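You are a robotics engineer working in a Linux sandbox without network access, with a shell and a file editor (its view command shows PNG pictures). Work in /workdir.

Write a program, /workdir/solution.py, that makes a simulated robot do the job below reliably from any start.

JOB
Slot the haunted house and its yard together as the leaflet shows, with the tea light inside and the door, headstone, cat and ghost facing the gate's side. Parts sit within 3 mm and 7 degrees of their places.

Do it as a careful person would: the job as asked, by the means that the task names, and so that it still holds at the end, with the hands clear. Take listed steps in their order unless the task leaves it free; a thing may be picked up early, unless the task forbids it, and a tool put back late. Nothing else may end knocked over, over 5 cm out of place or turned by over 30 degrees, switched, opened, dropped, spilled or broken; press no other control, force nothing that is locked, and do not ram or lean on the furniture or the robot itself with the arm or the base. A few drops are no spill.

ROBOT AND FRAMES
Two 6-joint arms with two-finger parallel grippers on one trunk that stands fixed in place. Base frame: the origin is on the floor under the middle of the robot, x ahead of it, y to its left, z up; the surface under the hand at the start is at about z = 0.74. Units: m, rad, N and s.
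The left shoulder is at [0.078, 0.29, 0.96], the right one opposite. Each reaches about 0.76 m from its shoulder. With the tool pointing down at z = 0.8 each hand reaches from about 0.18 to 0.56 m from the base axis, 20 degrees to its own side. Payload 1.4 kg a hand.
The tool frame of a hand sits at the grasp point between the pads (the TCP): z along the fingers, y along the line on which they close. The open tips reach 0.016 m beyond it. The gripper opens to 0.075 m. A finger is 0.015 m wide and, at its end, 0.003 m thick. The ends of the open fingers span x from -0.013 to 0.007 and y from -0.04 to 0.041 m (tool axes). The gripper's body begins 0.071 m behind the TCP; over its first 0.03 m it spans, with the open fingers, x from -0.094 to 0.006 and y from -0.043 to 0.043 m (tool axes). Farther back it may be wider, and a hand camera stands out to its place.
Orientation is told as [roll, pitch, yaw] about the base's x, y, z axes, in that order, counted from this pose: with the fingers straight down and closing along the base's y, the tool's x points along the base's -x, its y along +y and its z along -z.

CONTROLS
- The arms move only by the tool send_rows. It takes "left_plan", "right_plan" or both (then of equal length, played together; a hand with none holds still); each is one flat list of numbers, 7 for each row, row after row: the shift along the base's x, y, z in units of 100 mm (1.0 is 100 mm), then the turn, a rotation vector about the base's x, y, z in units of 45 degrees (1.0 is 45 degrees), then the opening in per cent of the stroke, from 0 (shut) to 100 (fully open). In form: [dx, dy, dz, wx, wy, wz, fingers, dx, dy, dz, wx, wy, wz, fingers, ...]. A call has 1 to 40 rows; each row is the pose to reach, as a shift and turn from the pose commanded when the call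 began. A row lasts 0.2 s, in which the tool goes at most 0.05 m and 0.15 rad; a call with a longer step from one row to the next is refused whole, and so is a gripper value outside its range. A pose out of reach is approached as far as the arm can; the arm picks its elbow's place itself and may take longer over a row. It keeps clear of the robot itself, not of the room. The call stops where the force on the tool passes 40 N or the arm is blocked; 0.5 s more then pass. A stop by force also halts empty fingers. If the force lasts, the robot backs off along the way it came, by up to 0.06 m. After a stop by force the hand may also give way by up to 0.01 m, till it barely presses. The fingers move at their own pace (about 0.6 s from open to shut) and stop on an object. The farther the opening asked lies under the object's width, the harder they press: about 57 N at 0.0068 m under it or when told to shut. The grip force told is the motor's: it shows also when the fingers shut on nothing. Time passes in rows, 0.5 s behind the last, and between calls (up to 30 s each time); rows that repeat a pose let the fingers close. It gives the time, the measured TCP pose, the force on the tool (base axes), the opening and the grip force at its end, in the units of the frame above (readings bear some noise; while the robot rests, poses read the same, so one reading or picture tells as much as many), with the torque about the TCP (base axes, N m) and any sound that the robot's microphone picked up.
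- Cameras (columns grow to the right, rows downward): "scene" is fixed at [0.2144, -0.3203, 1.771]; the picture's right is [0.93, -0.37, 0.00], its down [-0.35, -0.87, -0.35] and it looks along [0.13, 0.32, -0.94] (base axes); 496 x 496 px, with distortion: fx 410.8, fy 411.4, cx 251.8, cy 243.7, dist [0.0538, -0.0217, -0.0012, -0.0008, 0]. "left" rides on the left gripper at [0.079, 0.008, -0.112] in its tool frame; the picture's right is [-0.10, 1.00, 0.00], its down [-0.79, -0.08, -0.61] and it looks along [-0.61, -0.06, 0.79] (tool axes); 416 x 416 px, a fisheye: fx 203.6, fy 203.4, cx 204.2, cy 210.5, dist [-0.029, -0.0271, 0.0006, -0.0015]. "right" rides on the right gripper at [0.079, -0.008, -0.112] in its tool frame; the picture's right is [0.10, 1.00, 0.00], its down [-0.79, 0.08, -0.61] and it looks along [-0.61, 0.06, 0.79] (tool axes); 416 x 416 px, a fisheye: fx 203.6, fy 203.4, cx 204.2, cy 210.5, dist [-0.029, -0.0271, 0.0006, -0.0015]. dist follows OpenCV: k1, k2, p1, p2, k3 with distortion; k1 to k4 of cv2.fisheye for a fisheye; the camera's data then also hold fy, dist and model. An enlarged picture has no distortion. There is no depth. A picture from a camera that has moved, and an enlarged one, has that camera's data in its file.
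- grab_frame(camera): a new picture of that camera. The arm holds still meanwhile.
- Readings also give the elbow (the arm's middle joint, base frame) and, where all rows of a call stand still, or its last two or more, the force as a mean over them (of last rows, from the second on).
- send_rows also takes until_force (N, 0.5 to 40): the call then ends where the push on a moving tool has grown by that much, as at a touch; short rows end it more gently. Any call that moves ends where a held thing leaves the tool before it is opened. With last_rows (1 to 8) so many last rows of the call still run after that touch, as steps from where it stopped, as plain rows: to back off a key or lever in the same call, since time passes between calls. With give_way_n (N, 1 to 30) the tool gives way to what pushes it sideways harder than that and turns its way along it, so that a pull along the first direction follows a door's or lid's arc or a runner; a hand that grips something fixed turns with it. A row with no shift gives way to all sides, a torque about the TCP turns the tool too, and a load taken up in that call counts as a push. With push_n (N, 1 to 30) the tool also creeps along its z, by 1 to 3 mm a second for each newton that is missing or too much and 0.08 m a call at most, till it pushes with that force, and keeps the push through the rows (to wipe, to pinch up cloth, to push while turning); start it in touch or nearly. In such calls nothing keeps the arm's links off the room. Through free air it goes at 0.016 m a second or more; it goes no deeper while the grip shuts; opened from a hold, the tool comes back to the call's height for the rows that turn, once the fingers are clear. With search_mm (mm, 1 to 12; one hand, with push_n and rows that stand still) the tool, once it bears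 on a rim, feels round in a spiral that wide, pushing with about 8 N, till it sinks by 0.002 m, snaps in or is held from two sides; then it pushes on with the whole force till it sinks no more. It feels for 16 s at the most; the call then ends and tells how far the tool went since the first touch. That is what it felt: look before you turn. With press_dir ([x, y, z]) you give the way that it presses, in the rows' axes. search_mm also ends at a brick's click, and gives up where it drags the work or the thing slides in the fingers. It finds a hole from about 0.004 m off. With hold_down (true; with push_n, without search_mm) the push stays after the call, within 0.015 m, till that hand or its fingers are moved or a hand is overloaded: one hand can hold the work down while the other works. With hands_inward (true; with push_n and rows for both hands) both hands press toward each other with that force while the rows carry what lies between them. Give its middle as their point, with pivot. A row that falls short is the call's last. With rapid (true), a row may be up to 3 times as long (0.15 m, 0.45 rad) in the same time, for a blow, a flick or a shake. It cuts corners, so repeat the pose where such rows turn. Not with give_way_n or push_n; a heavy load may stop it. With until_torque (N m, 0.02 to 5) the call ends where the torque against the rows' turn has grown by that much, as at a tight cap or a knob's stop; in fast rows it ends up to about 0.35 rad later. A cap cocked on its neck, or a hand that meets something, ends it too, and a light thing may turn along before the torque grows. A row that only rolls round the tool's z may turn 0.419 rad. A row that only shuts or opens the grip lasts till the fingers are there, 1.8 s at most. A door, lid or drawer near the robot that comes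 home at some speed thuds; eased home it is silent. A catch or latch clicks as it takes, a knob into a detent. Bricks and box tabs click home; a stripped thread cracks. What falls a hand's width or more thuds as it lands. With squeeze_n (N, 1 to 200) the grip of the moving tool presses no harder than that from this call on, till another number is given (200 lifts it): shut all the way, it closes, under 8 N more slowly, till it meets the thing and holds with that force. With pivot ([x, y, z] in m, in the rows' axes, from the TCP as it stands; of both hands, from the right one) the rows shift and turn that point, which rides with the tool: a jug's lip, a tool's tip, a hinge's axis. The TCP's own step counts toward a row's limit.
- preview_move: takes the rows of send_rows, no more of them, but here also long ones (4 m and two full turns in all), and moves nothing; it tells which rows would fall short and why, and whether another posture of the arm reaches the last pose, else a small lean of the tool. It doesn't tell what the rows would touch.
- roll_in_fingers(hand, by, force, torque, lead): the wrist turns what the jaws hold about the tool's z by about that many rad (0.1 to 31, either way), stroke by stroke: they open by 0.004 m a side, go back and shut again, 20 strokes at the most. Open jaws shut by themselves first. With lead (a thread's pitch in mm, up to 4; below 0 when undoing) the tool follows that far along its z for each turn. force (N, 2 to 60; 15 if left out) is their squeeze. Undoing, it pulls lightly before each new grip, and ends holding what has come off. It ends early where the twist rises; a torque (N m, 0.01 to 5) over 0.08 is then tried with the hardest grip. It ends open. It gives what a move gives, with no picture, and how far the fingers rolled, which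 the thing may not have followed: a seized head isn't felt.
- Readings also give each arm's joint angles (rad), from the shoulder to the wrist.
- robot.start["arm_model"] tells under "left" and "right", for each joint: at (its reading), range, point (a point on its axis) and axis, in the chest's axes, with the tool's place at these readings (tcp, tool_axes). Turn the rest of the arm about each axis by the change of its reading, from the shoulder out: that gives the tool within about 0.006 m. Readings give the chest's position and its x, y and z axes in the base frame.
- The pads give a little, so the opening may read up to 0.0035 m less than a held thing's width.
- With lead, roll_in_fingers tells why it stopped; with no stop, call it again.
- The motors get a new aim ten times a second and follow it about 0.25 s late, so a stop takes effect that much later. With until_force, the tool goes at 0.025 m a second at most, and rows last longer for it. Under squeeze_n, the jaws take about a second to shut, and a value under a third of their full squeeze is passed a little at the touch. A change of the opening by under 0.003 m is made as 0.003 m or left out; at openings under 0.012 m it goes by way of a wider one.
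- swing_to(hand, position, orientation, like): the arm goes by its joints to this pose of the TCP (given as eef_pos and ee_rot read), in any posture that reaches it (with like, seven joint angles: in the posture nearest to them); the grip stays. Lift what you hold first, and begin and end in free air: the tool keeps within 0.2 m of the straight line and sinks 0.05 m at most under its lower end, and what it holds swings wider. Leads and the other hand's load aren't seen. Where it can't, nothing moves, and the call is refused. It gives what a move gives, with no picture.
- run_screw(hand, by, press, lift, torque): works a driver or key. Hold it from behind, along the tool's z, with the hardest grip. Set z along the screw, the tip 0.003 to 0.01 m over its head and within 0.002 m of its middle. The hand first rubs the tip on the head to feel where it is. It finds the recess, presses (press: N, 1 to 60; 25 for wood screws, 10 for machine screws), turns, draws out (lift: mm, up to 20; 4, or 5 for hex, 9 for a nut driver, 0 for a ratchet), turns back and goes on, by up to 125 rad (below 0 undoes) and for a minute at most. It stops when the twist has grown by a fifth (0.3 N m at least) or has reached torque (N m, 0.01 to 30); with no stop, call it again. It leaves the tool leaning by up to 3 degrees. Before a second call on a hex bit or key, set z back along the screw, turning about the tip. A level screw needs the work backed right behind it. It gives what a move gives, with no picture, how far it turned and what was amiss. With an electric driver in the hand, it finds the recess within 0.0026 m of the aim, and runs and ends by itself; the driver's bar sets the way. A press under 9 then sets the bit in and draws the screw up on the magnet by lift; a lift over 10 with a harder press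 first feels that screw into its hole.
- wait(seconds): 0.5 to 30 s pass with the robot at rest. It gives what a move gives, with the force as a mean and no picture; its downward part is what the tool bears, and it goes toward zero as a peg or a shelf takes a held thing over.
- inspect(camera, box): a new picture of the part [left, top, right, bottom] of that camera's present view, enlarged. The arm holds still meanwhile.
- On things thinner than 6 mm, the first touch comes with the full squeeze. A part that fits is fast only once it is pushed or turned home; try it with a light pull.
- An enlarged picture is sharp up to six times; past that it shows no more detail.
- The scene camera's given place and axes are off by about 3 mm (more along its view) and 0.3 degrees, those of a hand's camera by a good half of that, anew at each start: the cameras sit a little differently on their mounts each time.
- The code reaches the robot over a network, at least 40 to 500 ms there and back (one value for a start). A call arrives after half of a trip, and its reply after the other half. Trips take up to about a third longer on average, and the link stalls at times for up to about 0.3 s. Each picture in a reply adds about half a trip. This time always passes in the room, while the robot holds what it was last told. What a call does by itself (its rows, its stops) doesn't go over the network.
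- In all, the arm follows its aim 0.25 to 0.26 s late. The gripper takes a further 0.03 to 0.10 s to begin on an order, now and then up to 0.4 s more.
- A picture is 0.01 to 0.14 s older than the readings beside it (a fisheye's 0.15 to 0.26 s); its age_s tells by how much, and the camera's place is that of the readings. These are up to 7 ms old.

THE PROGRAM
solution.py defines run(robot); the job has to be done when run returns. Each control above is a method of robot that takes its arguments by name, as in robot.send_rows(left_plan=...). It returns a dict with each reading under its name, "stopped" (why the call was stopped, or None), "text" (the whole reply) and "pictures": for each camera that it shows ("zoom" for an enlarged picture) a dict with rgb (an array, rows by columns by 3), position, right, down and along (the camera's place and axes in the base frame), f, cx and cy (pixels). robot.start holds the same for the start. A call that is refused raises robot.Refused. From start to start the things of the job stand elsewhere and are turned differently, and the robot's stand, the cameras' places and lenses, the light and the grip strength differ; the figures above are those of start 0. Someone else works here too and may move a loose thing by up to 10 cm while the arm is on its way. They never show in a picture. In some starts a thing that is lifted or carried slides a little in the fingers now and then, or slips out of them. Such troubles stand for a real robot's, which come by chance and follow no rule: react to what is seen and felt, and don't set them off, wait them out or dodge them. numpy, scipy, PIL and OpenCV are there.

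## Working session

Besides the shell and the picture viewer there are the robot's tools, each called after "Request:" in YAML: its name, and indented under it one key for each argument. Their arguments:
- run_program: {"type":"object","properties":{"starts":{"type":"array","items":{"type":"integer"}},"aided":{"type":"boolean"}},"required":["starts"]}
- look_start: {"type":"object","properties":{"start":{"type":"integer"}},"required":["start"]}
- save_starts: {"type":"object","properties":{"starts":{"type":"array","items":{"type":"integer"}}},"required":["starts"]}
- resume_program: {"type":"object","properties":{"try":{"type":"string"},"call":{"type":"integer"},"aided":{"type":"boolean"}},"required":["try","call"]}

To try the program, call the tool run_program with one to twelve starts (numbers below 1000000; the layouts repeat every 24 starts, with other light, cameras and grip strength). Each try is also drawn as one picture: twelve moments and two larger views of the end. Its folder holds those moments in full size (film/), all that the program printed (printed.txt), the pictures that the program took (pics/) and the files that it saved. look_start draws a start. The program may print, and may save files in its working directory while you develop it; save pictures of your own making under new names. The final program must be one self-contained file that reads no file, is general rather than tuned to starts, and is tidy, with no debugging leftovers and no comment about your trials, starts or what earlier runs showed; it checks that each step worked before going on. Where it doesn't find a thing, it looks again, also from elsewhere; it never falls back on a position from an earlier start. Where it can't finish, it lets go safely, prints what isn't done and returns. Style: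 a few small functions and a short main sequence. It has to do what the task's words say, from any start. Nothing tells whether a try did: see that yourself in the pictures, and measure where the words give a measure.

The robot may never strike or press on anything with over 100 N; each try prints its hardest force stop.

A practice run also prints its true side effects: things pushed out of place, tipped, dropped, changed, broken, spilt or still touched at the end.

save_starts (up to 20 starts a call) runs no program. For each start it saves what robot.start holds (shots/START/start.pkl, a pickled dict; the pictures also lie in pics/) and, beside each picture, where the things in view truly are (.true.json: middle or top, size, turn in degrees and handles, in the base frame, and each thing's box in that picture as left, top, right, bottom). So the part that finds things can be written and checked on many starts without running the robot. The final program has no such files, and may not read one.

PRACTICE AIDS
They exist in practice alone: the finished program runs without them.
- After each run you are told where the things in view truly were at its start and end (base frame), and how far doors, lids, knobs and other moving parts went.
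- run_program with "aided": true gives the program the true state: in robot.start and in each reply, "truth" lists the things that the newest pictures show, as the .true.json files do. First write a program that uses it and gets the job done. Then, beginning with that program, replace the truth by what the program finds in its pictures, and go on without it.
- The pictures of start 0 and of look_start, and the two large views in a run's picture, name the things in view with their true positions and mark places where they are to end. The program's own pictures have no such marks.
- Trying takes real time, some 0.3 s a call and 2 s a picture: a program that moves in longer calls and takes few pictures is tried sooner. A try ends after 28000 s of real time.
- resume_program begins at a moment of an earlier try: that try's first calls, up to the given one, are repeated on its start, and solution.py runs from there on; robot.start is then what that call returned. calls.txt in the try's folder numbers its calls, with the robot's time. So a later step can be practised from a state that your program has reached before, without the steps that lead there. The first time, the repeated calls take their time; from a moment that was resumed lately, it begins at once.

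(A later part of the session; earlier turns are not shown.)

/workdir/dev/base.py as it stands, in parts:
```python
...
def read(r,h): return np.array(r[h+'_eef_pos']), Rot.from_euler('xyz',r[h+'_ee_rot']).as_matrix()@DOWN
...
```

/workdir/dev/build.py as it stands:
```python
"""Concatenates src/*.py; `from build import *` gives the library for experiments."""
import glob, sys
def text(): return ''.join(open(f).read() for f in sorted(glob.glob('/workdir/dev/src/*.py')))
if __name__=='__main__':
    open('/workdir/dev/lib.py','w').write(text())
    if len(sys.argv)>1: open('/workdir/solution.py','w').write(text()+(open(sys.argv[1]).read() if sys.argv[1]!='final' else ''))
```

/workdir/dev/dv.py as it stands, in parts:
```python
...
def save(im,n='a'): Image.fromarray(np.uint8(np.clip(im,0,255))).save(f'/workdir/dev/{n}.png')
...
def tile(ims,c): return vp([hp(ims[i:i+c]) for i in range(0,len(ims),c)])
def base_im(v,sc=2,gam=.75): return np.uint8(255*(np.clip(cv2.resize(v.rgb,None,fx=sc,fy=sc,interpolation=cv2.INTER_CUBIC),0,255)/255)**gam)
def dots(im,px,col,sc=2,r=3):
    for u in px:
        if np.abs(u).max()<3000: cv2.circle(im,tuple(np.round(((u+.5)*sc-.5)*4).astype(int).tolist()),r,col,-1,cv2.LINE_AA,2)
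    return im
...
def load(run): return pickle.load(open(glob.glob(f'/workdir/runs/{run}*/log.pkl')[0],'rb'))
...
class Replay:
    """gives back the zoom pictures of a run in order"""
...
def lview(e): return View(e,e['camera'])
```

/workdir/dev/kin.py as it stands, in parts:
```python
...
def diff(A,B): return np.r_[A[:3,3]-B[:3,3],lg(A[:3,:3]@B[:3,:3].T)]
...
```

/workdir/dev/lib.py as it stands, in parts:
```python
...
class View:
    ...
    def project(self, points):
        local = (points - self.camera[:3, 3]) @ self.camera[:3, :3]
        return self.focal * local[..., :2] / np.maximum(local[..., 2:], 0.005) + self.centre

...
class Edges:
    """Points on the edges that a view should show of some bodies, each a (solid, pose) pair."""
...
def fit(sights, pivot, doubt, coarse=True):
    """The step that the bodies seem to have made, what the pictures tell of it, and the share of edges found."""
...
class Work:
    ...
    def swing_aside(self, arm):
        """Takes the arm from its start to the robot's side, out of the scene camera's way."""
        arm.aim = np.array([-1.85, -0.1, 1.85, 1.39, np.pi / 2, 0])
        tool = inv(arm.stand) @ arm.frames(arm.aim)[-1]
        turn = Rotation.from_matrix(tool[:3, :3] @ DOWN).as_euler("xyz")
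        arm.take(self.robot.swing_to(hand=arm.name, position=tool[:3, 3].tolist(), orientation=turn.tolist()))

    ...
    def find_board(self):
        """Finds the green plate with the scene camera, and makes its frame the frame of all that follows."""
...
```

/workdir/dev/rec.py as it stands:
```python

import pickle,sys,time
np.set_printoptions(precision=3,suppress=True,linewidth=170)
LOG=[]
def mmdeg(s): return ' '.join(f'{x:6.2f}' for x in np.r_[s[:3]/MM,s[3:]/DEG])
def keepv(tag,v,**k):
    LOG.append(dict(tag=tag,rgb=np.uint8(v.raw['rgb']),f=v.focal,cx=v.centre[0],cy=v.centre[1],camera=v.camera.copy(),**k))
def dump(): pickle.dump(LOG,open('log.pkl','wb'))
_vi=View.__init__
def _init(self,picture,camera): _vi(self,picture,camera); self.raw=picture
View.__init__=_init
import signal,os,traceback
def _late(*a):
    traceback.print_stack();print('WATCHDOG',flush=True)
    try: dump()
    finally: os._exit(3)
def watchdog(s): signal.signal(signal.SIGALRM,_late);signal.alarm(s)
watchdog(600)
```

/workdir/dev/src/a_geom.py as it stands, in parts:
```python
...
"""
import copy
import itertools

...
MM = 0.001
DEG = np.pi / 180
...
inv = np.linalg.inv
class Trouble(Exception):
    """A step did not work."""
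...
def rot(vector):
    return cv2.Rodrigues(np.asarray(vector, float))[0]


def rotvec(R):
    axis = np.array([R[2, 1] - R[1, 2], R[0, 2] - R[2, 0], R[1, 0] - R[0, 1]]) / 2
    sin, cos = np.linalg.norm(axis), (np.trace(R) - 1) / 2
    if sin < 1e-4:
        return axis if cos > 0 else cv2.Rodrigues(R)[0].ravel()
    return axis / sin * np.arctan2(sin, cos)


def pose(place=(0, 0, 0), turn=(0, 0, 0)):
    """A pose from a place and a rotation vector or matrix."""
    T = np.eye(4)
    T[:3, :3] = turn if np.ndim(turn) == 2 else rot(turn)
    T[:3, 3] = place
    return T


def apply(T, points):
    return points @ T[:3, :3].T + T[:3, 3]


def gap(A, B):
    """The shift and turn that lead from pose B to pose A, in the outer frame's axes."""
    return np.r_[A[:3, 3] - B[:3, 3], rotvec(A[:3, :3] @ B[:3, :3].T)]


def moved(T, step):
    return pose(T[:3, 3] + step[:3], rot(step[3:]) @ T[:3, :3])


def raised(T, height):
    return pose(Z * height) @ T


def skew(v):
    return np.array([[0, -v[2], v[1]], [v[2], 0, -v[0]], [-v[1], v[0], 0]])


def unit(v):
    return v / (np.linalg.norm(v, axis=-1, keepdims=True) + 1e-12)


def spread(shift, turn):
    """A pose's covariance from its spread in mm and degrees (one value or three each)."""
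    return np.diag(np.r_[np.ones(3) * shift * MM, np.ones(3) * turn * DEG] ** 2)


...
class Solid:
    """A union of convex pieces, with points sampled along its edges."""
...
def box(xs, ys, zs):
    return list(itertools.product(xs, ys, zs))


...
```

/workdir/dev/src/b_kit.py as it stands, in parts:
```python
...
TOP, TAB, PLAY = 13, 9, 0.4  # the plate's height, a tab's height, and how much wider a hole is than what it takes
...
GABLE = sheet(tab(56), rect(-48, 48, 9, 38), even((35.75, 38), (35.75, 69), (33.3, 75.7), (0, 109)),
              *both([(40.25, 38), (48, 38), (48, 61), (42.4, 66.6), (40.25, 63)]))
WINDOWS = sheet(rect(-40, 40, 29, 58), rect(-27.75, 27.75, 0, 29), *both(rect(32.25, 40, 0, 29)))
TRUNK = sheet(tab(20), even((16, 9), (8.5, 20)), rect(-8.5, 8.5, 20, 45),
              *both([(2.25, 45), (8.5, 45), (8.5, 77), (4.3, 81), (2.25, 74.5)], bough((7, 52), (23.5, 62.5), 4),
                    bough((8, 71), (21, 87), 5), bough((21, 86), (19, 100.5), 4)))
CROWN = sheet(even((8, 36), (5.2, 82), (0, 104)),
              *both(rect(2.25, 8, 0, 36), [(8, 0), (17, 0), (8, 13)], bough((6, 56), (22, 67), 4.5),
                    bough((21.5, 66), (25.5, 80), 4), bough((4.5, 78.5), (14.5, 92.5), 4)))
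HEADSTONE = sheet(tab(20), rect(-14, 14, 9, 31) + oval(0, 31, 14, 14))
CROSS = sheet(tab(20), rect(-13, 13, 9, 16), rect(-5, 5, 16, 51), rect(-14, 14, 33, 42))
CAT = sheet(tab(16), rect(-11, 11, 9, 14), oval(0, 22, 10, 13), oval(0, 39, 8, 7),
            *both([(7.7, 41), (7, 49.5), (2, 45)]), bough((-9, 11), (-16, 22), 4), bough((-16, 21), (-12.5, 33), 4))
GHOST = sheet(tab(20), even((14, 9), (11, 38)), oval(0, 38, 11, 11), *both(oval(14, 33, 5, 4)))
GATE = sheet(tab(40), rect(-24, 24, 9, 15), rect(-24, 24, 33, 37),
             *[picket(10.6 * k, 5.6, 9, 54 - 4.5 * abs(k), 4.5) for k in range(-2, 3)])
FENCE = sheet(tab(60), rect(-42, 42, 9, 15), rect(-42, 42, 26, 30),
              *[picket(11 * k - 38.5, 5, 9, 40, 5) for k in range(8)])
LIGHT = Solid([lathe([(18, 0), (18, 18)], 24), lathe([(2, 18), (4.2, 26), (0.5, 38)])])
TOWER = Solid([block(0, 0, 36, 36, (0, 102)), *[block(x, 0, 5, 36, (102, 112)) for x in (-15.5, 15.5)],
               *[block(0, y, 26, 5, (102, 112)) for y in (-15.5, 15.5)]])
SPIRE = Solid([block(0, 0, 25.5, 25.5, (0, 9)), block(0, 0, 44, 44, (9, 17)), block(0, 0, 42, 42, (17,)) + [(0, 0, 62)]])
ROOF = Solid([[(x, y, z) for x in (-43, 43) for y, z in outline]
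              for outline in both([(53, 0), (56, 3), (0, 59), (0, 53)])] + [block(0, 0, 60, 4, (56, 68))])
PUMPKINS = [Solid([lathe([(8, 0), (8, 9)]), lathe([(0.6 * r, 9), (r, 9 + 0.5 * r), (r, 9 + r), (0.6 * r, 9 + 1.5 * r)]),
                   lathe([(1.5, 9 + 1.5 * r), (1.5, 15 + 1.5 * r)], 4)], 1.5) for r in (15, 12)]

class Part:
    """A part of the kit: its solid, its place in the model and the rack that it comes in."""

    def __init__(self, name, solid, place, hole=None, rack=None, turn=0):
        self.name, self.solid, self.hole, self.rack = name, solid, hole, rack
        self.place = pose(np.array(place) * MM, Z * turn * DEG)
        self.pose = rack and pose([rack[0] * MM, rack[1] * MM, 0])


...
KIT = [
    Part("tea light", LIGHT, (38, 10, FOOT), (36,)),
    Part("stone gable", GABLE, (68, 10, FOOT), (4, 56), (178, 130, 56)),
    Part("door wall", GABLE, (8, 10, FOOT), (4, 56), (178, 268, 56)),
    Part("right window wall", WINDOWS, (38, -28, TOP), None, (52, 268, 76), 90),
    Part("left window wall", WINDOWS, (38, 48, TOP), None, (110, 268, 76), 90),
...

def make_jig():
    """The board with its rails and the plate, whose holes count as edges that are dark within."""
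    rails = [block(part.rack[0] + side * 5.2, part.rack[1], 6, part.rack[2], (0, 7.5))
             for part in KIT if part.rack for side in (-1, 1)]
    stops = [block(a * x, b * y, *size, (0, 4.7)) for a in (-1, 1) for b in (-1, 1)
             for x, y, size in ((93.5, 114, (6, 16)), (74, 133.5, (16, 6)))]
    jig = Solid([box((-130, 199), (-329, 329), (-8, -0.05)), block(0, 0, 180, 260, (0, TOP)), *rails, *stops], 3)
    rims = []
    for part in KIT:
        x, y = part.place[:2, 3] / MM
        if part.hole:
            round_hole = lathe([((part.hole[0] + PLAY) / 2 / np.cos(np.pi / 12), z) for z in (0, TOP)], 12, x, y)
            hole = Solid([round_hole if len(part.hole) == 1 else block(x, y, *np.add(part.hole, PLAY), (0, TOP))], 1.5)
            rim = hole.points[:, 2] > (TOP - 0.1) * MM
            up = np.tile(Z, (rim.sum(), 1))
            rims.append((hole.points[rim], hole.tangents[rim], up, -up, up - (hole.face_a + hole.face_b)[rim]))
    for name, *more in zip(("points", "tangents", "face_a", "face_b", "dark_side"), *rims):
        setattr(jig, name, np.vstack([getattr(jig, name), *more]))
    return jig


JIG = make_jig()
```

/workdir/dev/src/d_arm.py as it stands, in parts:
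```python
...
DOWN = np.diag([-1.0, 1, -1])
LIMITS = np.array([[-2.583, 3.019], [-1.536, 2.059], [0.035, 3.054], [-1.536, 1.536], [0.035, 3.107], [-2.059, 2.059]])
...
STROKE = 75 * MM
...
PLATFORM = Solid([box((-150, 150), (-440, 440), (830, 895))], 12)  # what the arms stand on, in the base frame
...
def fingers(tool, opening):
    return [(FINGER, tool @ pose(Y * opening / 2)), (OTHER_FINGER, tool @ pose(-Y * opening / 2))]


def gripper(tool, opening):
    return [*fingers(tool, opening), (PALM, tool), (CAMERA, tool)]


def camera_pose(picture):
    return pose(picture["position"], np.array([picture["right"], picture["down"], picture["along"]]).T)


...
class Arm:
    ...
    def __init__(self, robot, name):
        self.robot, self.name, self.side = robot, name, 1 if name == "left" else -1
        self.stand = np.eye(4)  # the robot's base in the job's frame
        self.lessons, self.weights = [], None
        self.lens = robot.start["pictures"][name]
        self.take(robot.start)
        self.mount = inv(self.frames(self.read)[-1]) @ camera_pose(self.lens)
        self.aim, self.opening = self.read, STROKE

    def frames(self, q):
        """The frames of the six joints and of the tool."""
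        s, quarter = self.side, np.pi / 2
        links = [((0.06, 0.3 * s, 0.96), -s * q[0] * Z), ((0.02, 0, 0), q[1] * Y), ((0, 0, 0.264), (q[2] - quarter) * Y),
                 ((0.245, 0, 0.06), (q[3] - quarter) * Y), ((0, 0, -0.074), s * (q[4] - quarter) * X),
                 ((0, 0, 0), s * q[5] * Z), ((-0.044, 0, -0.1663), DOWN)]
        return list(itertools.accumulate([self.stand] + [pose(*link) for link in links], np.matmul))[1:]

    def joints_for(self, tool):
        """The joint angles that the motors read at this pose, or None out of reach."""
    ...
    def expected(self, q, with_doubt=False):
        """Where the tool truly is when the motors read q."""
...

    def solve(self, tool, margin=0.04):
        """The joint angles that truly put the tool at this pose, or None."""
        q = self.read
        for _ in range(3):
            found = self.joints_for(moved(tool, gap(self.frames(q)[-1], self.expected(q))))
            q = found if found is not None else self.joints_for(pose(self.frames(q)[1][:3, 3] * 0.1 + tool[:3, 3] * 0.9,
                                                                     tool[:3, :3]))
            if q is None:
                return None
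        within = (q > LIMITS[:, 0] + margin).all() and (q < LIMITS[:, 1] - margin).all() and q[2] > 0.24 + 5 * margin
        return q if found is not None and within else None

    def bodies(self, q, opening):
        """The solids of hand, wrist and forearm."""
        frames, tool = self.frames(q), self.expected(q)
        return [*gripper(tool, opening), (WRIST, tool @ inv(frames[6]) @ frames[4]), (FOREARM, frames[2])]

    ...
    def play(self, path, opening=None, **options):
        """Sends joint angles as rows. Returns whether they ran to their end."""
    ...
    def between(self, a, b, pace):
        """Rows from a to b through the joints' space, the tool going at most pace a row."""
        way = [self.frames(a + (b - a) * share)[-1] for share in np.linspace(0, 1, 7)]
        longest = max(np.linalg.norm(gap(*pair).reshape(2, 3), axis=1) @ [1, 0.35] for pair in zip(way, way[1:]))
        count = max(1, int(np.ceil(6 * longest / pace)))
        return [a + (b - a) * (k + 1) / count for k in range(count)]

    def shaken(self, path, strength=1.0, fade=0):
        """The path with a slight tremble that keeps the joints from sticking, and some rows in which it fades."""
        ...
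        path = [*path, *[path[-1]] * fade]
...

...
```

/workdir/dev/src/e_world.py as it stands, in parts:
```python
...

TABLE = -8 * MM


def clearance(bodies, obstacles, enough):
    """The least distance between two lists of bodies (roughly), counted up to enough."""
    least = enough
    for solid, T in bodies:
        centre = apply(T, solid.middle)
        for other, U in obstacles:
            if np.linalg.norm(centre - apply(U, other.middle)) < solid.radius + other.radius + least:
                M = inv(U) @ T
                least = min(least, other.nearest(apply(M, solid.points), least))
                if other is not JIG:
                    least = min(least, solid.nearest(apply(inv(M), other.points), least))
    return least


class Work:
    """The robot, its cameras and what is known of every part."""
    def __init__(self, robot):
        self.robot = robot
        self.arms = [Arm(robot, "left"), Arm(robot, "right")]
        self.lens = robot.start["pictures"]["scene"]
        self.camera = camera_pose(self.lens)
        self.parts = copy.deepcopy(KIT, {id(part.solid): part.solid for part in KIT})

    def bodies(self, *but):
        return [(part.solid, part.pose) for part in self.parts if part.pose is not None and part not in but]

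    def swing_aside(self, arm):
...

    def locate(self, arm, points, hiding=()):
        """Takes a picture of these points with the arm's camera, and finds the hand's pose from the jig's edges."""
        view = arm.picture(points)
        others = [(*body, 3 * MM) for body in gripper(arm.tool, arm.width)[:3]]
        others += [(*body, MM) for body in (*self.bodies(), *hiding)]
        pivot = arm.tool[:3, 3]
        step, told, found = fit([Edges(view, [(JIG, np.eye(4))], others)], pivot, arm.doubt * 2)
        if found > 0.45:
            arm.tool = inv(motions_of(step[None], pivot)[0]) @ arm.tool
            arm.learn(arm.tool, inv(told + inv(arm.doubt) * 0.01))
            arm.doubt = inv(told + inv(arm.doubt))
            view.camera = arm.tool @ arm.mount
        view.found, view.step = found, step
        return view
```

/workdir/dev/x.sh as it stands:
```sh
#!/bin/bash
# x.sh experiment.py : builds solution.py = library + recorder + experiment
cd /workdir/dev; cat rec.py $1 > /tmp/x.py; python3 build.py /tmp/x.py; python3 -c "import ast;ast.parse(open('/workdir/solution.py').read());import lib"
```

```bash
cd /workdir/dev/src; python3 - <<'E'
s=open('b_kit.py').read()
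a=s.index('class Part:');b=s.index('def make_jig')
s=s[:a]+'''Grasp = collections.namedtuple("Grasp", "tool width opening cost flat")


def grasps(point, closing, width, cost=0.0, flat=True, at=(0, 0), room=22):
    """Grasps of a point from all round one closing direction; at is the point's place (x, z) on the pads."""
    found = []
    for sign, angle in itertools.product((1, -1), np.arange(-140, 141, 10) * DEG):
        y, z = sign * closing, rot(closing * angle) @ -Z
        tool = pose(np.array(point) * MM, np.c_[np.cross(y, z), y, z]) @ pose([-at[0] * MM, 0, -at[1] * MM])
        found.append(Grasp(tool, width * MM, min(width + room, 75) * MM, cost + 1.5 * angle ** 2, flat))
    return found


def pinches(*heights):
    """Grasps of a flat part by its faces, the best height first."""
    return [g for k, z in enumerate(heights) for g in grasps((0, 0, z), X, 4, 0.4 * k) if g.tool[2, 2] < -0.3]


def by_edges(height, width, at=(1, 9)):
    return grasps((0, 0, height), Y, width, 3, False, at, 16)


def all_round(height, width, count, cost=0.0, at=(0, 0)):
    return [g for k in range(count) for g in grasps((0, 0, height), rot(Z * np.pi * k / count) @ Y, width, cost, at=at)]


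class Part:
    """A part of the kit. It has a foot, (depth, width) or (diameter,), or else notches at some y."""

    def __init__(self, name, solid, place, holds, foot=None, notches=(), rack=None, turn=0, alike=1):
        self.name, self.solid, self.grasps, self.foot, self.notches = name, solid, holds, foot, notches
        self.rack, self.alike = rack, alike
        self.place = pose(np.array(place) * MM, Z * turn * DEG)
        self.pose = rack and pose([rack[0] * MM, rack[1] * MM, 0])
        self.doubt = spread((0.3, 1.5, 0.2), (0.2, 2, 0.3))
        self.done = False

    def places(self):
        """Its place, in each of the turns in which it looks the same."""
        return [self.place @ pose(turn=Z * 2 * np.pi * k / self.alike) for k in range(self.alike)]


def make_kit():
    """The parts in the leaflet's order."""
    low = TOP - TAB
    gable, windows = pinches(85, 98) + by_edges(73, 71, (2, 11)), pinches(50, 58, 64)
    fence = pinches(34, 40)
    return [
        Part("tea light", LIGHT, (38, 10, low), all_round(14, 36, 6, at=(0, 13)), (36,), alike=12),
        Part("stone gable", GABLE, (68, 10, low), gable, (4, 56), rack=(178, 130, 56)),
        Part("door wall", GABLE, (8, 10, low), gable, (4, 56), rack=(178, 268, 56)),
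        Part("right window wall", WINDOWS, (38, -28, TOP), windows, None, (-30, 30), (52, 268, 76), 90, 2),
        Part("left window wall", WINDOWS, (38, 48, TOP), windows, None, (-30, 30), (110, 268, 76), 90, 2),
        Part("roof", ROOF, (38, 10, low + 109 - 53), grasps((0, 0, 66), Y, 4, at=(0, 12)), alike=2),
        Part("tower", TOWER, (45, -84, low), all_round(92, 36, 2) + all_round(70, 36, 2, 0.5), (36, 36), alike=4),
        Part("spire", SPIRE, (45, -84, low + 112 - 9), all_round(14, 44, 2, at=(0, 11)), (25.6, 25.6), alike=4),
        Part("trunk", TRUNK, (42, 100, low), pinches(52, 66) + by_edges(87, 47), (4, 20), rack=(160, 20, 20), alike=2),
        Part("tree top", CROWN, (42, 100, TOP), pinches(88, 94, 99) + by_edges(79, 55) + by_edges(92, 33), None, (0,),
             (160, -65, 28), 90, 2),
        Part("ghost", GHOST, (-30, -106, low), pinches(38, 46) + by_edges(33, 38), (4, 20), rack=(90, 178, 20)),
        Part("cat", CAT, (-38, 16, low), pinches(38, 46) + by_edges(40, 16), (4, 16), rack=(30, 178, 16)),
        Part("cross", CROSS, (-38, 58, low), pinches(40, 48) + by_edges(38, 28), (4, 20), rack=(-30, 178, 20), alike=2),
        Part("headstone", HEADSTONE, (-32, 102, low), pinches(36, 44) + by_edges(28, 28), (4, 20), rack=(-90, 178, 20)),
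        Part("orange pumpkin", PUMPKINS[0], (-36, -28, low), all_round(20, 30, 6, at=(0, 9)), (16,), alike=12),
        Part("yellow pumpkin", PUMPKINS[1], (-38, -66, low), all_round(18, 24, 6, at=(0, 10)), (16,), alike=12),
        Part("gate", GATE, (-78, 10, low), pinches(40, 48) + by_edges(32, 48), (4, 40), rack=(-105, 268, 40), alike=2),
        Part("right fence", FENCE, (-78, -62, low), fence, (4, 60), rack=(-58, 268, 60), alike=2),
        Part("left fence", FENCE, (-78, 82, low), fence, (4, 60), rack=(-10, 268, 60), alike=2),
    ]


'''+s[b:]
s=s.replace("def make_jig():","def make_jig(kit):").replace("for part in KIT","for part in kit").replace("JIG = make_jig()","JIG = make_jig(make_kit())")
s=s.replace("if part.hole:","if part.foot and part.place[2, 3] < TOP * MM:").replace("part.hole","part.foot")
open('b_kit.py','w').write(s)
s=open('a_geom.py').read()
s=s.replace("import copy\n","import collections\n")
s=s.replace('''def skew(v):
    return np.array([[0, -v[2], v[1]], [v[2], 0, -v[0]], [-v[1], v[0], 0]])
''','''def about(point, turn):
    """The motion that turns about a point."""
    return pose(point, turn) @ pose(-point)


def straight(A, B, count):
    """Evenly spaced poses behind A up to B."""
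    return [moved(A, gap(B, A) * (k + 1) / count) for k in range(count)]
''')
s=s.replace('''def spread(shift, turn):
    """A pose's covariance from its spread in mm and degrees (one value or three each)."""
    return np.diag(np.r_[np.ones(3) * shift * MM, np.ones(3) * turn * DEG] ** 2)
''','''def spread(shift, turn, axes=np.eye(4)):
    """A pose's covariance from its spread in mm and degrees (one value or three each) along a pose's axes."""
    R = block_diag(axes[:3, :3], axes[:3, :3])
    return R @ np.diag(np.r_[np.ones(3) * shift * MM, np.ones(3) * turn * DEG] ** 2) @ R.T
''')
open('a_geom.py','w').write(s)
s=open('d_arm.py').read()
s=s.replace("        self.aim, self.opening = self.read, STROKE\n","        self.aim, self.opening = self.read, STROKE\n        self.part = self.grasp = self.held = None  # what it holds, how, and that part's pose in the tool's frame\n")
a=s.index('    def solve(');b=s.index('    def bodies(')
s=s[:a]+'''    def solve(self, tool, margin=0.0):
        """The joint angles that truly put the tool at this pose, this far within their limits; else None."""
        nearer = pose(0.8 * tool[:3, 3] + 0.2 * apply(self.stand, np.array([0.06, 0.3 * self.side, 0.8])), tool[:3, :3])
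        q = self.joints_for(tool)
        q = self.joints_for(nearer) if q is None else q
        for _ in range(2):
            if q is None or slack(q) < -0.25:
                return None
            q = self.joints_for(tool @ inv(self.expected(q)) @ self.frames(q)[-1])
        return q if q is not None and slack(q) > margin else None

    def along(self, tools):
        """The joint angles for a row of poses."""
        path = [self.solve(tool) for tool in tools]
        if any(q is None for q in path):
            raise Trouble("a pose is out of reach")
        return path

'''+s[b:]
s=s.replace('''def camera_pose(''','''def slack(q):
    """How far the joints are from their limits and the elbow from being straight."""
    return min((q - LIMITS[:, 0]).min(), (LIMITS[:, 1] - q).min(), (q[2] - 0.35) / 3)


def camera_pose(''')
open('d_arm.py','w').write(s)
s=open('e_world.py').read()
s=s.replace("copy.deepcopy(KIT, {id(part.solid): part.solid for part in KIT})","make_kit()")
s=s.replace("TABLE = -8 * MM\n","TABLE = -8 * MM\nROOM = Solid([box((-200, 600), (-800, 800), (-40, -8)), box((330, 600), (-400, 400), (0, 300))], 1000)  # table, leaflet\nREST = np.array([-1.2, -0.1, 1.85, 1.39, np.pi / 2, 0])\n")
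s=s.replace("if other is not JIG:","if other.radius < 0.2:")
s=s.replace('''        return [(part.solid, part.pose) for part in self.parts if part.pose is not None and part not in but]
''','''        """The parts that stand or lie somewhere."""
        but = [*but, *[arm.part for arm in self.arms]]
        return [(part.solid, part.pose) for part in self.parts if part.pose is not None and part not in but]

    def obstacles(self, *but):
        return [*self.bodies(*but), (JIG, np.eye(4)), (ROOM, np.eye(4)), (PLATFORM, self.arms[0].stand)]
''')
s=s.replace('''        others += [(*body, MM) for body in (*self.bodies(), *hiding)]
''','''        others += [(*body, MM) for body in self.bodies()]
        others += [(arm.part.solid, arm.tool @ arm.held, 2 * MM)] if arm.part else []
''').replace("def locate(self, arm, points, hiding=()):","def locate(self, arm, points):")
s+='''
    def first_looks(self, arm):
        """Learns the arm's errors roughly, well above the plate."""
        for turn, height in ((0.3, 0.16), (1.2, 0.13), (0.8, 0.15)):
            options = [arm.solve(pose([x, y * arm.side, height], rot(Y * -lean) @ rot(Z * -turn * arm.side) @ DOWN), 0.05)
                       for lean in (0.2, 0.4) for x, y in ((0, 0.04), (-0.04, 0.08), (-0.08, 0.12))]
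            self.travel(arm, next(q for q in options if q is not None))
            self.locate(arm, np.array(box((-0.13, 0.1), (-0.14, 0.2), (0,))))

    def see(self, arm, view, part, T, doubt):
        """A part's pose in a picture of the arm's camera, its covariance and the share of its edges found."""
        others = [(*body, 2.5 * MM) for body in gripper(arm.tool, arm.width)[:3]]
        others += [(*body, 0.5 * MM) for body in self.bodies(part)] + [(JIG, np.eye(4), -0.3 * MM)]
        step, told, found = fit([Edges(view, [(part.solid, T)], others)], T[:3, 3], doubt)
        return moved(T, step), inv(told + inv(doubt)), found

    def room(self, arm, q, opening, obstacles, enough):
        """How much room the arm and what it holds have at these joint angles."""
        bodies = arm.bodies(q, opening)
        return clearance(bodies + ([(arm.part.solid, bodies[2][1] @ arm.held)] if arm.part else []), obstacles, enough)

    def travel(self, arm, goal, opening=None, settle=True):
        """Goes through free air to these joint angles, after the other arm has made way."""
        other = self.arms[1 - self.arms.index(arm)]
        if goal is not REST and other.aim[0] > REST[0]:
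            self.travel(other, REST, settle=False)
        opening = arm.opening if opening is None else opening
        obstacles, width = self.obstacles(), max(opening, arm.width)
        ends = [self.room(arm, q, width, obstacles, 0.02) for q in (arm.aim, goal)]

        def free(path):
            tools = np.array([arm.frames(q)[-1][:3, 3] for q in (arm.aim, *path)])
            gone = np.cumsum(np.linalg.norm(np.diff(tools, axis=0), axis=1))
            needed = np.minimum(np.minimum(ends[0] + 0.25 * gone, ends[1] + 0.25 * (gone[-1] - gone)) - 2 * MM, 0.018)
            return all(self.room(arm, path[k], width, obstacles, 0.02) > needed[k]
                       for k in np.random.default_rng(0).permutation(len(path)))

        for corners in self.ways(arm, goal):
            legs = list(zip([arm.aim, *corners], [*corners, goal]))
            if free([q for leg in legs for q in arm.between(*leg, 0.015)]):
                path = [q for leg in legs for q in [*arm.between(*leg, 0.042), leg[1]]]
                if not arm.play(path + (arm.shaken([goal], fade=10) if settle else []), opening):
                    raise Trouble("the arm was stopped on its way")
                return
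        raise Trouble("there is no free way")

    @staticmethod
    def ways(arm, goal):
        """Lists of corners for a way to the goal, the simplest first."""
        def lifted(q, height):
            for share in (0, 0.3, 0.6):
                above = arm.solve(raised(arm.expected(q), height * (1 - share)), 0.02)
                if above is not None:
                    return above - [0, 2.2 * height * share, 0, 0, 0, 0]
            return q - [0, 2.2 * height, 0, 0, 0, 0]

        yield []
        for a, b in sorted(itertools.product((0, 0.03, 0.06, 0.1, 0.14), repeat=2), key=sum)[1:]:
            yield [lifted(q, height) for q, height in ((arm.aim, a), (goal, b)) if height]
        for height, pull in itertools.product((0.03, 0.07, 0.12), (0.5, 1)):
            corners = [lifted(q, height) for q in (arm.aim, goal)]
            yield [corners[0], *[q + pull * np.r_[0, ([0, 1.5, 1.3] - q[1:4]), 0, 0] for q in corners], corners[1]]
'''
open('e_world.py','w').write(s)
E
cat > f_build.py <<'E'


# ---------------------------------------------------------------- taking and fitting

def backed(tool, distance):
    return tool @ pose(-Z * distance)


def around(solid, T, margin=0.035):
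    """Points that span a body and some of the ground about it."""
    corners = apply(T, solid.corners)
    low, high = corners.min(0) - margin, corners.max(0) + margin
    return np.vstack([corners, box((low[0], high[0]), (low[1], high[1]), (0,))])


def approach_length(solid, grasp):
    """How far the open hand has to draw back to be clear of the part."""
    for distance in np.arange(0.03, 0.1, 0.01):
        if clearance(fingers(backed(grasp.tool, distance), 0), [(solid, np.eye(4))], 0.02) > 0.011:
            break
    return distance


def rate(work, arm, part, T, grasp, opening, rise):
    """What it costs to hold the part at pose T so, to come or go, and to lift it by rise; infinite if impossible."""
    tool = T @ grasp.tool
    poses = []
    for pose_ in (tool, raised(tool, rise), backed(tool, 0.05)):
        poses.append(arm.solve(pose_, 0.03))
        if poses[-1] is None:
            return np.inf
    obstacles = work.obstacles(part)
    own = clearance(gripper(grasp.tool, opening)[2:], [(part.solid, np.eye(4))], 0.02)
    room = min(own, *[clearance(arm.bodies(q, opening), obstacles, 0.012) for q in poses])
    if room < 1.5 * MM:
        return np.inf
    return (0.012 / room - 1) * 0.8 + max(0, 0.25 - min(map(slack, poses))) * 8


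def choose(work, part, goals, avoid=()):
    """The arm, grasp and goal that suit best, as (cost, arm, grasp, goal)."""
    best = (np.inf, None, None, None)
    rise = 0.075 if part.notches else 0.03
    for grasp, arm in itertools.product(sorted(part.grasps, key=lambda g: g.cost), work.arms):
        cost = grasp.cost + 0.3 * (arm.aim[0] <= REST[0]) + 1.5 * sum(grasp is g for g in avoid)
        if cost >= best[0] or (part.pose @ grasp.tool)[2, 2] > -0.3:
            continue
        cost += rate(work, arm, part, part.pose, grasp, grasp.opening, 0.025)
        for goal in goals:
            if cost < best[0] and (goal @ grasp.tool)[2, 2] < -0.3:
                total = cost + rate(work, arm, part, goal, grasp, min(grasp.width + 0.009, STROKE), rise)
                best = min(best, (total, arm, grasp, goal), key=lambda choice: choice[0])
    return best


def glide(arm, tool, pace=0.006, fade=10, opening=None):
    """Moves the tool straight to a pose, trembling slightly, and lets it settle there."""
    start = arm.expected(arm.aim)
    step = gap(tool, start)
    count = int(np.ceil(max(np.linalg.norm(step[:3]) / pace, np.linalg.norm(step[3:]) / (4 * pace), 1)))
    if not arm.play(arm.shaken(arm.along(straight(start, tool, count)), fade=fade), opening):
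        raise Trouble("the hand was stopped")


def take(work, arm, part, grasp):
    """Looks at the part from near, grips it and lifts it."""
    distance = approach_length(part.solid, grasp)
    work.travel(arm, arm.along([backed(part.pose @ grasp.tool, distance)])[0], grasp.opening)
    view = work.locate(arm, around(part.solid, part.pose))
    seen, _, found = work.see(arm, view, part, part.pose, part.doubt + spread(0.3, 0.1))
    trace("pre", view, part=part.name, T=seen, found=found, d=gap(seen, part.pose))
    if found < 0.35:
        raise Trouble(f"the {part.name} is not where it was")
    part.pose = seen
    glide(arm, backed(seen @ grasp.tool, distance - 0.005), fade=0)
    glide(arm, seen @ grasp.tool)
    if not grasp.flat:
        view = work.locate(arm, around(part.solid, part.pose))
        trace("at", view, part=part.name, T=seen, d=gap(arm.tool, seen @ grasp.tool))
    arm.play([arm.aim] * 5, 0.0)
    if not -4 * MM < arm.width - grasp.width < 3 * MM or arm.width < MM:
        arm.play([arm.aim] * 3, grasp.opening)
        glide(arm, backed(arm.tool, distance), fade=0)
        raise Trouble(f"the fingers missed the {part.name}")
    off = inv(grasp.tool) @ inv(part.pose) @ arm.tool
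    flat = pose(off[:3, 3] * [1, 0, 1], rotvec(off[:3, :3]) * [0, 1, 0])
    arm.part, arm.grasp, arm.held = part, grasp, inv(grasp.tool @ flat)
    trace("grip", None, width=arm.width, d=gap(off, np.eye(4)))
    glide(arm, raised(arm.tool, 0.022), 0.004, fade=0)


def check_hold(work, arm, goal):
    """Finds the hand's pose and the held part's pose in it."""
    part = arm.part
    view = work.locate(arm, np.vstack([around(part.solid, goal)[-4:], apply(arm.tool @ arm.held, part.solid.corners)]))
    doubt = spread((1.5, 1.5, 1.5), (0.3, 1.2, 0.3) if arm.grasp.flat else (2, 5, 2), arm.tool)
    lever = np.eye(6)
    lever[:3, 3:] = np.cross(np.eye(3), (arm.tool @ arm.held - arm.tool)[:3, 3]).T
    seen, _, found = work.see(arm, view, part, arm.tool @ arm.held, lever @ doubt @ lever.T)
    trace("hold", view, part=part.name, T=seen, found=found, d=gap(inv(arm.tool) @ seen, arm.held), width=arm.width)
    if found > 0.3:
        arm.held = inv(arm.tool) @ seen
    return found


def entry(arm, part, goal):
    """How a foot finds its hole: its lowest corner, which leads, the way to push that corner, and the tilt."""
    eye = apply(inv(arm.held), arm.mount[:3, 3])
    if len(part.foot) == 1:
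        way = unit(eye * [1, 1, 0])
        corner, tilt = way * part.foot[0] / 2 * MM, np.cross(Z, way) * 6 * DEG
    else:
        signs = np.r_[np.where(eye[:2] < 0, -1, 1), 0]
        way, corner = unit(signs), signs * np.r_[part.foot, 0] / 2 * MM
        tilt = np.cross(Z, signs * [5, np.clip(200 / part.foot[1], 4, 7), 0]) * DEG
    return apply(goal, corner), goal[:3, :3] @ way, goal[:3, :3] @ tilt


def seat(work, arm, part, goal):
    """Sets the foot's corner into the hole, slides it into the hole's corner, and rights the part there."""
    corner, way, tilt = entry(arm, part, goal)

    def tool(height, push, lean, twist=0.0):
        return pose(Z * height * MM + way * push * MM) @ about(corner, tilt * lean + Z * twist * DEG) @ goal @ inv(arm.held)

    work.travel(arm, arm.along([tool(TAB + 16, -2, 1)])[0])
    check_hold(work, arm, goal)
    glide(arm, tool(TAB + 4, -2, 1))
    check_hold(work, arm, goal)
    trace("hover", None, d=gap(arm.tool, tool(TAB + 4, -2, 1)), lag=(arm.aim - arm.read) * 1000)
    stages = [(2, TAB + 4, -2, 1, 0), (8, 0, -2, 1, 0), (6, -2, 8, 1, 0), (8, -5, 8, 0.2, 0), (3, -6, 7, 0, 1.5),
              (4, -8, 5, -0.1, -1.5), (3, -10, 2, 0, 0.5), (4, -12, 0, 0, 0)]
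    last = tool(TAB + 4, -2, 1)
    for count, *stage in stages:
        arm.play(arm.shaken(arm.along(straight(last, tool(*stage), count)))[:-1])
        last = tool(*stage)
        now = arm.tool @ arm.held
        trace("stage", None, d=np.r_[apply(now @ inv(goal), corner) - corner, gap(now, goal)[3:]], stage=stage)
    glide(arm, tool(-3, 0, 0), fade=6)
    check_hold(work, arm, goal)
    trace("end", None, d=gap(arm.tool @ arm.held, goal))
    return gap(arm.tool @ arm.held, goal)[2] < 3 * MM


def release(work, arm):
    part, grasp = arm.part, arm.grasp
    part.pose = arm.tool @ arm.held
    arm.play([arm.aim] * 3, min(grasp.width + 0.011, STROKE))
    arm.part = None
    glide(arm, backed(arm.tool, approach_length(part.solid, grasp)), 0.008, fade=0)
E
cd ..; cat >> rec.py <<'E'
T0=time.time()
def trace(tag,v,**k):
    o=f'{time.time()-T0:4.0f} {tag:6}'
    if 'd' in k: o+=' '+mmdeg(k['d'])
    if v is not None: o+=f' #{len(LOG)} cam {getattr(v,"found",0):.2f} {np.linalg.norm(getattr(v,"step",np.zeros(6))[:3])/MM:.1f}mm'
    for n,x in k.items():
        if n not in('d','T'): o+=f' {n}='+(f'{x:.3g}' if isinstance(x,float) else str(np.round(x,1)) if isinstance(x,np.ndarray) else str(x))
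    print(o,flush=True)
    if v is not None:
        W=globals().get('W');a=W and min(W.arms,key=lambda a:np.linalg.norm((a.tool@a.mount-v.camera)[:3,3]))
        keepv(tag,v,**{**k,**dict(tool=a.tool.copy(),width=a.width,poses={p.name:p.pose for p in W.parts if p is not a.part})})
E
cat > t.py <<'E'
from dv import *
for dx,dy in [(0,-.05),(.05,.05),(.1,0),(.15,.1)]:
    R=Replay('012',1);w=Work(R);print('---',dx,dy)
    for a in w.arms: a.stand=pose([-.34-dx,.065-dy,-.748]);a.aim=a.read=REST
    for p in w.parts:
        if p.rack:
            t=time.time();c,a,g,goal=choose(w,p,p.places())
            print(f'{p.name:18} {c:.2f} {time.time()-t:.1f}s',*([a.name,g.flat,g.tool[:3,3]*1000,'z',g.tool[:3,2],'x',g.tool[:3,0]] if a else []))
        p.pose=p.place
E
python3 build.py; timeout 300 python3 t.py
```

```text
--- 0 -0.05
stone gable        1.99 0.2s left True [ 0.  0. 85.] z [ 0.    -0.5   -0.866] x [ 0.     0.866 -0.5  ]
door wall          0.63 0.1s left True [ 0.  0. 85.] z [ 0.    -0.342 -0.94 ] x [ 0.     0.94  -0.342]
right window wall  3.22 0.6s right True [ 0.  0. 64.] z [ 0.     0.5   -0.866] x [ 0.    -0.866 -0.5  ]
left window wall   2.38 0.5s left True [ 0.  0. 64.] z [ 0.    -0.342 -0.94 ] x [ 0.     0.94  -0.342]
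trunk              0.80 0.1s right True [ 0.  0. 52.] z [ 0.     0.174 -0.985] x [ 0.    -0.985 -0.174]
tree top           2.08 0.5s right True [ 0.  0. 94.] z [ 0.     0.174 -0.985] x [ 0.    -0.985 -0.174]
ghost              2.26 0.3s right True [ 0.  0. 46.] z [ 0.     0.342 -0.94 ] x [ 0.    -0.94  -0.342]
cat                2.50 0.4s left True [ 0.  0. 38.] z [ 0.    -0.643 -0.766] x [ 0.     0.766 -0.643]
cross              0.79 0.2s right True [ 0.  0. 40.] z [ 0.  0. -1.] x [ 0. -1.  0.]
headstone          0.53 0.1s right True [ 0.  0. 36.] z [ 0.  0. -1.] x [ 0. -1.  0.]
gate               0.35 0.0s left True [ 0.  0. 40.] z [ 0.    -0.174 -0.985] x [ 0.     0.985 -0.174]
right fence        0.88 0.2s right True [ 0.  0. 40.] z [ 0.     0.342 -0.94 ] x [ 0.    -0.94  -0.342]
left fence         0.68 0.1s left True [ 0.  0. 34.] z [ 0.  0. -1.] x [0. 1. 0.]
--- 0.05 0.05
stone gable        3.71 0.2s left False [-3.768  0.    83.526] z [ 0.5    0.    -0.866] x [-0.866  0.    -0.5  ]
door wall          3.48 0.1s left False [-1.883  0.    84.021] z [ 0.342  0.    -0.94 ] x [-0.94   0.    -0.342]
right window wall  2.69 0.6s left True [ 0.  0. 64.] z [ 0.    -0.5   -0.866] x [ 0.     0.866 -0.5  ]
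left window wall   2.22 0.5s left True [ 0.  0. 64.] z [ 0.    -0.342 -0.94 ] x [ 0.     0.94  -0.342]
trunk              1.82 0.2s left True [ 0.  0. 52.] z [ 0.    -0.766 -0.643] x [ 0.     0.643 -0.766]
tree top           3.43 0.4s right True [ 0.  0. 94.] z [ 0.     0.766 -0.643] x [ 0.    -0.643 -0.766]
ghost              3.11 0.5s left True [ 0.  0. 38.] z [ 0.    -0.5   -0.866] x [ 0.     0.866 -0.5  ]
cat                2.50 0.4s left True [ 0.  0. 38.] z [ 0.    -0.643 -0.766] x [ 0.     0.766 -0.643]
cross              1.69 0.5s left True [ 0.  0. 48.] z [ 0.    -0.5   -0.866] x [ 0.     0.866 -0.5  ]
headstone          0.72 0.2s left True [ 0.  0. 36.] z [ 0.    -0.342 -0.94 ] x [ 0.     0.94  -0.342]
gate               0.30 0.0s left True [ 0.  0. 40.] z [ 0.  0. -1.] x [0. 1. 0.]
right fence        0.75 0.2s left True [ 0.  0. 40.] z [ 0.    -0.174 -0.985] x [ 0.     0.985 -0.174]
left fence         0.68 0.2s left True [ 0.  0. 34.] z [ 0.  0. -1.] x [ 0. -1.  0.]
--- 0.1 0
stone gable        4.40 0.0s left False [-5.539  0.    82.712] z [ 0.643  0.    -0.766] x [-0.766  0.    -0.643]
door wall          3.96 0.0s left False [-3.768  0.    83.526] z [ 0.5    0.    -0.866] x [-0.866  0.    -0.5  ]
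right window wall  inf 0.5s
left window wall   3.28 0.4s left True [ 0.  0. 64.] z [ 0.    -0.5   -0.866] x [ 0.     0.866 -0.5  ]
trunk              inf 0.2s
tree top           inf 0.1s
ghost              3.63 0.4s left True [ 0.  0. 38.] z [ 0.    -0.643 -0.766] x [ 0.     0.766 -0.643]
cat                2.50 0.4s left True [ 0.  0. 38.] z [ 0.    -0.643 -0.766] x [ 0.     0.766 -0.643]
cross              1.69 0.4s left True [ 0.  0. 48.] z [ 0.    -0.5   -0.866] x [ 0.     0.866 -0.5  ]
headstone          0.72 0.2s left True [ 0.  0. 36.] z [ 0.    -0.342 -0.94 ] x [ 0.     0.94  -0.342]
gate               0.35 0.0s left True [ 0.  0. 40.] z [ 0.    -0.174 -0.985] x [ 0.     0.985 -0.174]
right fence        1.11 0.2s left True [ 0.  0. 40.] z [ 0.    -0.5   -0.866] x [ 0.     0.866 -0.5  ]
left fence         0.68 0.1s left True [ 0.  0. 34.] z [ 0.  0. -1.] x [0. 1. 0.]
--- 0.15 0.1
stone gable        4.44 0.0s left False [-7.141  0.    81.603] z [ 0.766  0.    -0.643] x [-0.643  0.    -0.766]
door wall          4.16 0.0s left False [-5.539  0.    82.712] z [ 0.643  0.    -0.766] x [-0.766  0.    -0.643]
right window wall  4.08 0.4s left True [ 0.  0. 64.] z [ 0.     0.5   -0.866] x [ 0.    -0.866 -0.5  ]
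left window wall   inf 0.0s
trunk              inf 0.1s
tree top           inf 0.1s
ghost              4.91 0.2s left True [ 0.  0. 38.] z [ 0.    -0.5   -0.866] x [ 0.     0.866 -0.5  ]
cat                2.50 0.4s left True [ 0.  0. 38.] z [ 0.    -0.643 -0.766] x [ 0.     0.766 -0.643]
cross              1.27 0.5s left True [ 0.  0. 48.] z [ 0.    -0.342 -0.94 ] x [ 0.    -0.94   0.342]
headstone          0.72 0.2s left True [ 0.  0. 36.] z [ 0.    -0.342 -0.94 ] x [ 0.     0.94  -0.342]
gate               0.30 0.0s left True [ 0.  0. 40.] z [ 0.  0. -1.] x [0. 1. 0.]
right fence        0.86 0.2s left True [ 0.  0. 40.] z [ 0.     0.174 -0.985] x [ 0.    -0.985 -0.174]
left fence         0.68 0.2s left True [ 0.  0. 34.] z [ 0.  0. -1.] x [ 0. -1.  0.]
```

```bash
cd /workdir/dev; cat > e8.py <<'E'
watchdog(420)
NAMES=['stone gable','door wall','cat','cross','headstone','gate','left fence']
def run(robot):
    global W
    W=w=Work(robot)
    for a in w.arms: w.swing_aside(a)
    print(w.find_board(),inv(w.arms[0].stand)[:3,3])
    ol=w.locate
    def loc(a,p):
        v=ol(a,p);trace('first',v,d=v.step);return v
    w.locate=loc
    for a in w.arms[::-1]: w.first_looks(a)
    w.locate=ol
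    try:
        for p in w.parts:
            if p.name in NAMES:
                c,a,g,goal=choose(w,p,p.places())
                print('=====',p.name,a.name,g.flat,g.tool[:3,2])
                take(w,a,p,g);print(seat(w,a,p,goal));release(w,a)
    except Exception: traceback.print_exc()
    dump()
E
./x.sh e8.py
```

```text
(no output)
```

Request:
run_program:
  starts: [0]

```text
start 0: the program ran to its end; ended at 123 s after 43 calls; force stops 0; side effects: none; picture: runs/014_start0/film.png
truly, at the start (base frame, m): door wall middle [0.518, 0.203, 0.802], turned -90.0 degrees; stone gable wall middle [0.518, 0.065, 0.802], turned -90.0 degrees; window wall middle [0.45, 0.203, 0.777], turned -90.0 degrees; window wall middle [0.392, 0.203, 0.777], turned -90.0 degrees; gabled roof middle [0.501, -0.323, 0.784], turned 77.0 degrees; square tower middle [0.532, -0.208, 0.804], turned -108.0 degrees; tower spire middle [0.37, -0.27, 0.779], turned -90.0 degrees; battery tea light middle [0.37, -0.35, 0.767], turned -90.0 degrees; tree trunk middle [0.502, -0.045, 0.798], turned -90.0 degrees; tree top middle [0.5, -0.13, 0.8], turned -90.0 degrees; picket fence middle [0.33, 0.203, 0.768], turned -90.0 degrees; picket fence middle [0.282, 0.203, 0.768], turned -90.0 degrees; yard gate middle [0.235, 0.203, 0.775], turned -90.0 degrees; round headstone middle [0.25, 0.113, 0.77], turned -90.0 degrees; grave cross middle [0.31, 0.113, 0.773], turned -90.0 degrees; little ghost middle [0.43, 0.113, 0.773], turned -90.0 degrees
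truly, at the end (base frame, m): door wall middle [0.519, 0.203, 0.802], turned -90.0 degrees; stone gable wall middle [0.408, -0.055, 0.807], turned -90.0 degrees; window wall middle [0.45, 0.203, 0.777], turned -90.0 degrees; window wall middle [0.392, 0.203, 0.777], turned -90.0 degrees; gabled roof middle [0.501, -0.323, 0.784], turned 77.0 degrees; square tower middle [0.532, -0.208, 0.804], turned -108.0 degrees; tower spire middle [0.37, -0.27, 0.779], turned -90.0 degrees; battery tea light middle [0.37, -0.35, 0.767], turned -90.0 degrees; tree trunk middle [0.504, -0.045, 0.798], turned -90.0 degrees; tree top middle [0.5, -0.13, 0.8], turned -90.0 degrees; picket fence middle [0.33, 0.203, 0.768], turned -90.0 degrees; picket fence middle [0.282, 0.203, 0.768], turned -90.0 degrees; yard gate middle [0.235, 0.203, 0.775], turned -90.0 degrees; round headstone middle [0.25, 0.113, 0.77], turned -90.0 degrees; grave cross middle [0.31, 0.113, 0.773], turned -90.0 degrees; little ghost middle [0.43, 0.113, 0.773], turned -90.0 degrees
cam 0.83 8.2mm
   9 first   -0.17   1.75   0.55  -0.12  -0.00   0.13 #1 cam 0.91 1.8mm
  10 first    0.51  -0.49   0.30  -0.10  -0.05  -0.08 #2 cam 0.81 0.8mm
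  16 first    3.23  15.08  -2.17   1.74   1.97   2.22 #3 cam 0.86 15.6mm
  18 first   -0.25   0.80   0.09  -0.01  -0.15  -0.07 #4 cam 0.88 0.8mm
  19 first    0.50   0.27  -0.19   0.02  -0.02   0.05 #5 cam 0.86 0.6mm
===== stone gable left True [ 0.    -0.5   -0.866]
  22 pre     -0.40   0.25  -0.00  -0.01   1.42   0.07 #6 cam 0.87 4.7mm part=stone gable found=0.491
  24 grip     1.99  -1.87   1.30   0.39   0.19  -0.01 width=0.0032
  29 hold    -0.84  -0.07   0.36   0.16  -0.32   0.11 #7 cam 0.84 2.3mm part=stone gable found=0.829 width=0.0032
  31 hold    -0.12   0.29   0.07  -0.09  -0.12   0.08 #8 cam 0.87 0.8mm part=stone gable found=0.876 width=0.0032
  31 hover   -1.78   1.68  -2.53   0.23   0.12   0.10 lag=[ 0.6 -1.  -7.8  2.2 -2.3 -2.9]
  32 stage   -1.45   1.02  11.18  -3.97   5.02  -0.09 stage=[13, -2, 1, 0]
  33 stage    0.69   0.91   2.15  -3.80   4.46   0.05 stage=[0, -2, 1, 0]
  35 stage    1.90   1.84   2.72  -4.77   5.24  -0.20 stage=[-2, 8, 1, 0]
  36 stage    1.96   1.75   1.96  -2.47   1.87   0.00 stage=[-5, 8, 0.2, 0]
  37 stage   -0.26   0.68   0.73  -0.46   0.82   0.85 stage=[-6, 7, 0, 1.5]
  38 stage    1.47   1.25   1.16  -0.97   0.22  -0.78 stage=[-8, 5, -0.1, -1.5]
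  39 stage   -0.44  -0.10   0.80  -0.42   0.36   0.59 stage=[-10, 2, 0, 0.5]
  40 stage    0.40  -0.05   1.04  -1.05  -0.20   0.34 stage=[-12, 0, 0, 0]
  43 hold    -0.04  -0.27   0.20   0.04  -0.08  -0.03 #9 cam 0.89 0.7mm part=stone gable found=0.838 width=0.0032
  43 end      0.28   0.27   2.06  -0.42  -0.01   0.35
True
===== door wall left True [ 0.    -0.342 -0.94 ]
  47 pre      0.17  -0.75   0.01   0.00   4.71  -0.10 #10 cam 0.78 1.1mm part=door wall found=0.532
Traceback (most recent call last):
  File "solution.py", line 1025, in run
    take(w,a,p,g);print(seat(w,a,p,goal));release(w,a)
    ~~~~^^^^^^^^^
  File "solution.py", line 902, in take
    glide(arm, backed(seen @ grasp.tool, distance - 0.005), fade=0)
    ~~~~~^^^^^^^^^^^^^^^^^^^^^^^^^^^^^^^^^^^^^^^^^^^^^^^^^^^^^^^^^^
  File "solution.py", line 888, in glide
    if not arm.play(arm.shaken(arm.along(straight(start, tool, count)), fade=fade), opening):
                               ~~~~~~~~~^^^^^^^^^^^^^^^^^^^^^^^^^^^^^^
  File "solution.py", line 623, in along
    raise Trouble("a pose is out of reach")
<run_path>.Trouble: a pose is out of reach
```

```bash
cd /workdir/dev; cat > v.py <<'E'
"""v.py run idx... : overlays of logged looks"""
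from dv import *
L=load(sys.argv[1]);K={p.name:p for p in make_kit()};ims=[]
sc=1.45 if len(sys.argv)<7 else 1.1
for i in sys.argv[2:]:
    raw=i.endswith('r');e=L[int(i.rstrip('r'))];v=lview(e);im=base_im(v,sc)
    if not raw:
        oth=[(*b,0) for b in gripper(e['tool'],e['width'])[:3]] if 'tool' in e and np.linalg.norm((e['tool']-e['camera'])[:3,3])<.2 else []
        P=[(K[n].solid,T,0) for n,T in e['poses'].items() if T is not None and n!=e.get('part')]
        me=[(K[e['part']].solid,e['T'],0)] if 'T' in e else []
        dots(im,v.project(Edges(v,[(JIG,np.eye(4))],oth+P+me).points),(0,255,255),sc,2)
        if me: dots(im,v.project(Edges(v,[me[0][:2]],oth+P+[(JIG,np.eye(4),-.0003)]).points),(255,0,255),sc,2)
        if oth: dots(im,v.project(Edges(v,[o[:2] for o in oth[:2]]).points),(255,255,0),sc,2)
    cv2.putText(im,f"{i} {e['tag']} {e.get('part','')}",(4,14),0,.5,(255,255,255),1);ims.append(im)
save(tile(ims,3 if len(ims) in(5,6) else 4 if len(ims)>4 else 2 if len(ims)==4 else 3))
E
python3 v.py 014 6 7 8r 8 9 10
```

```text
(no output)
```

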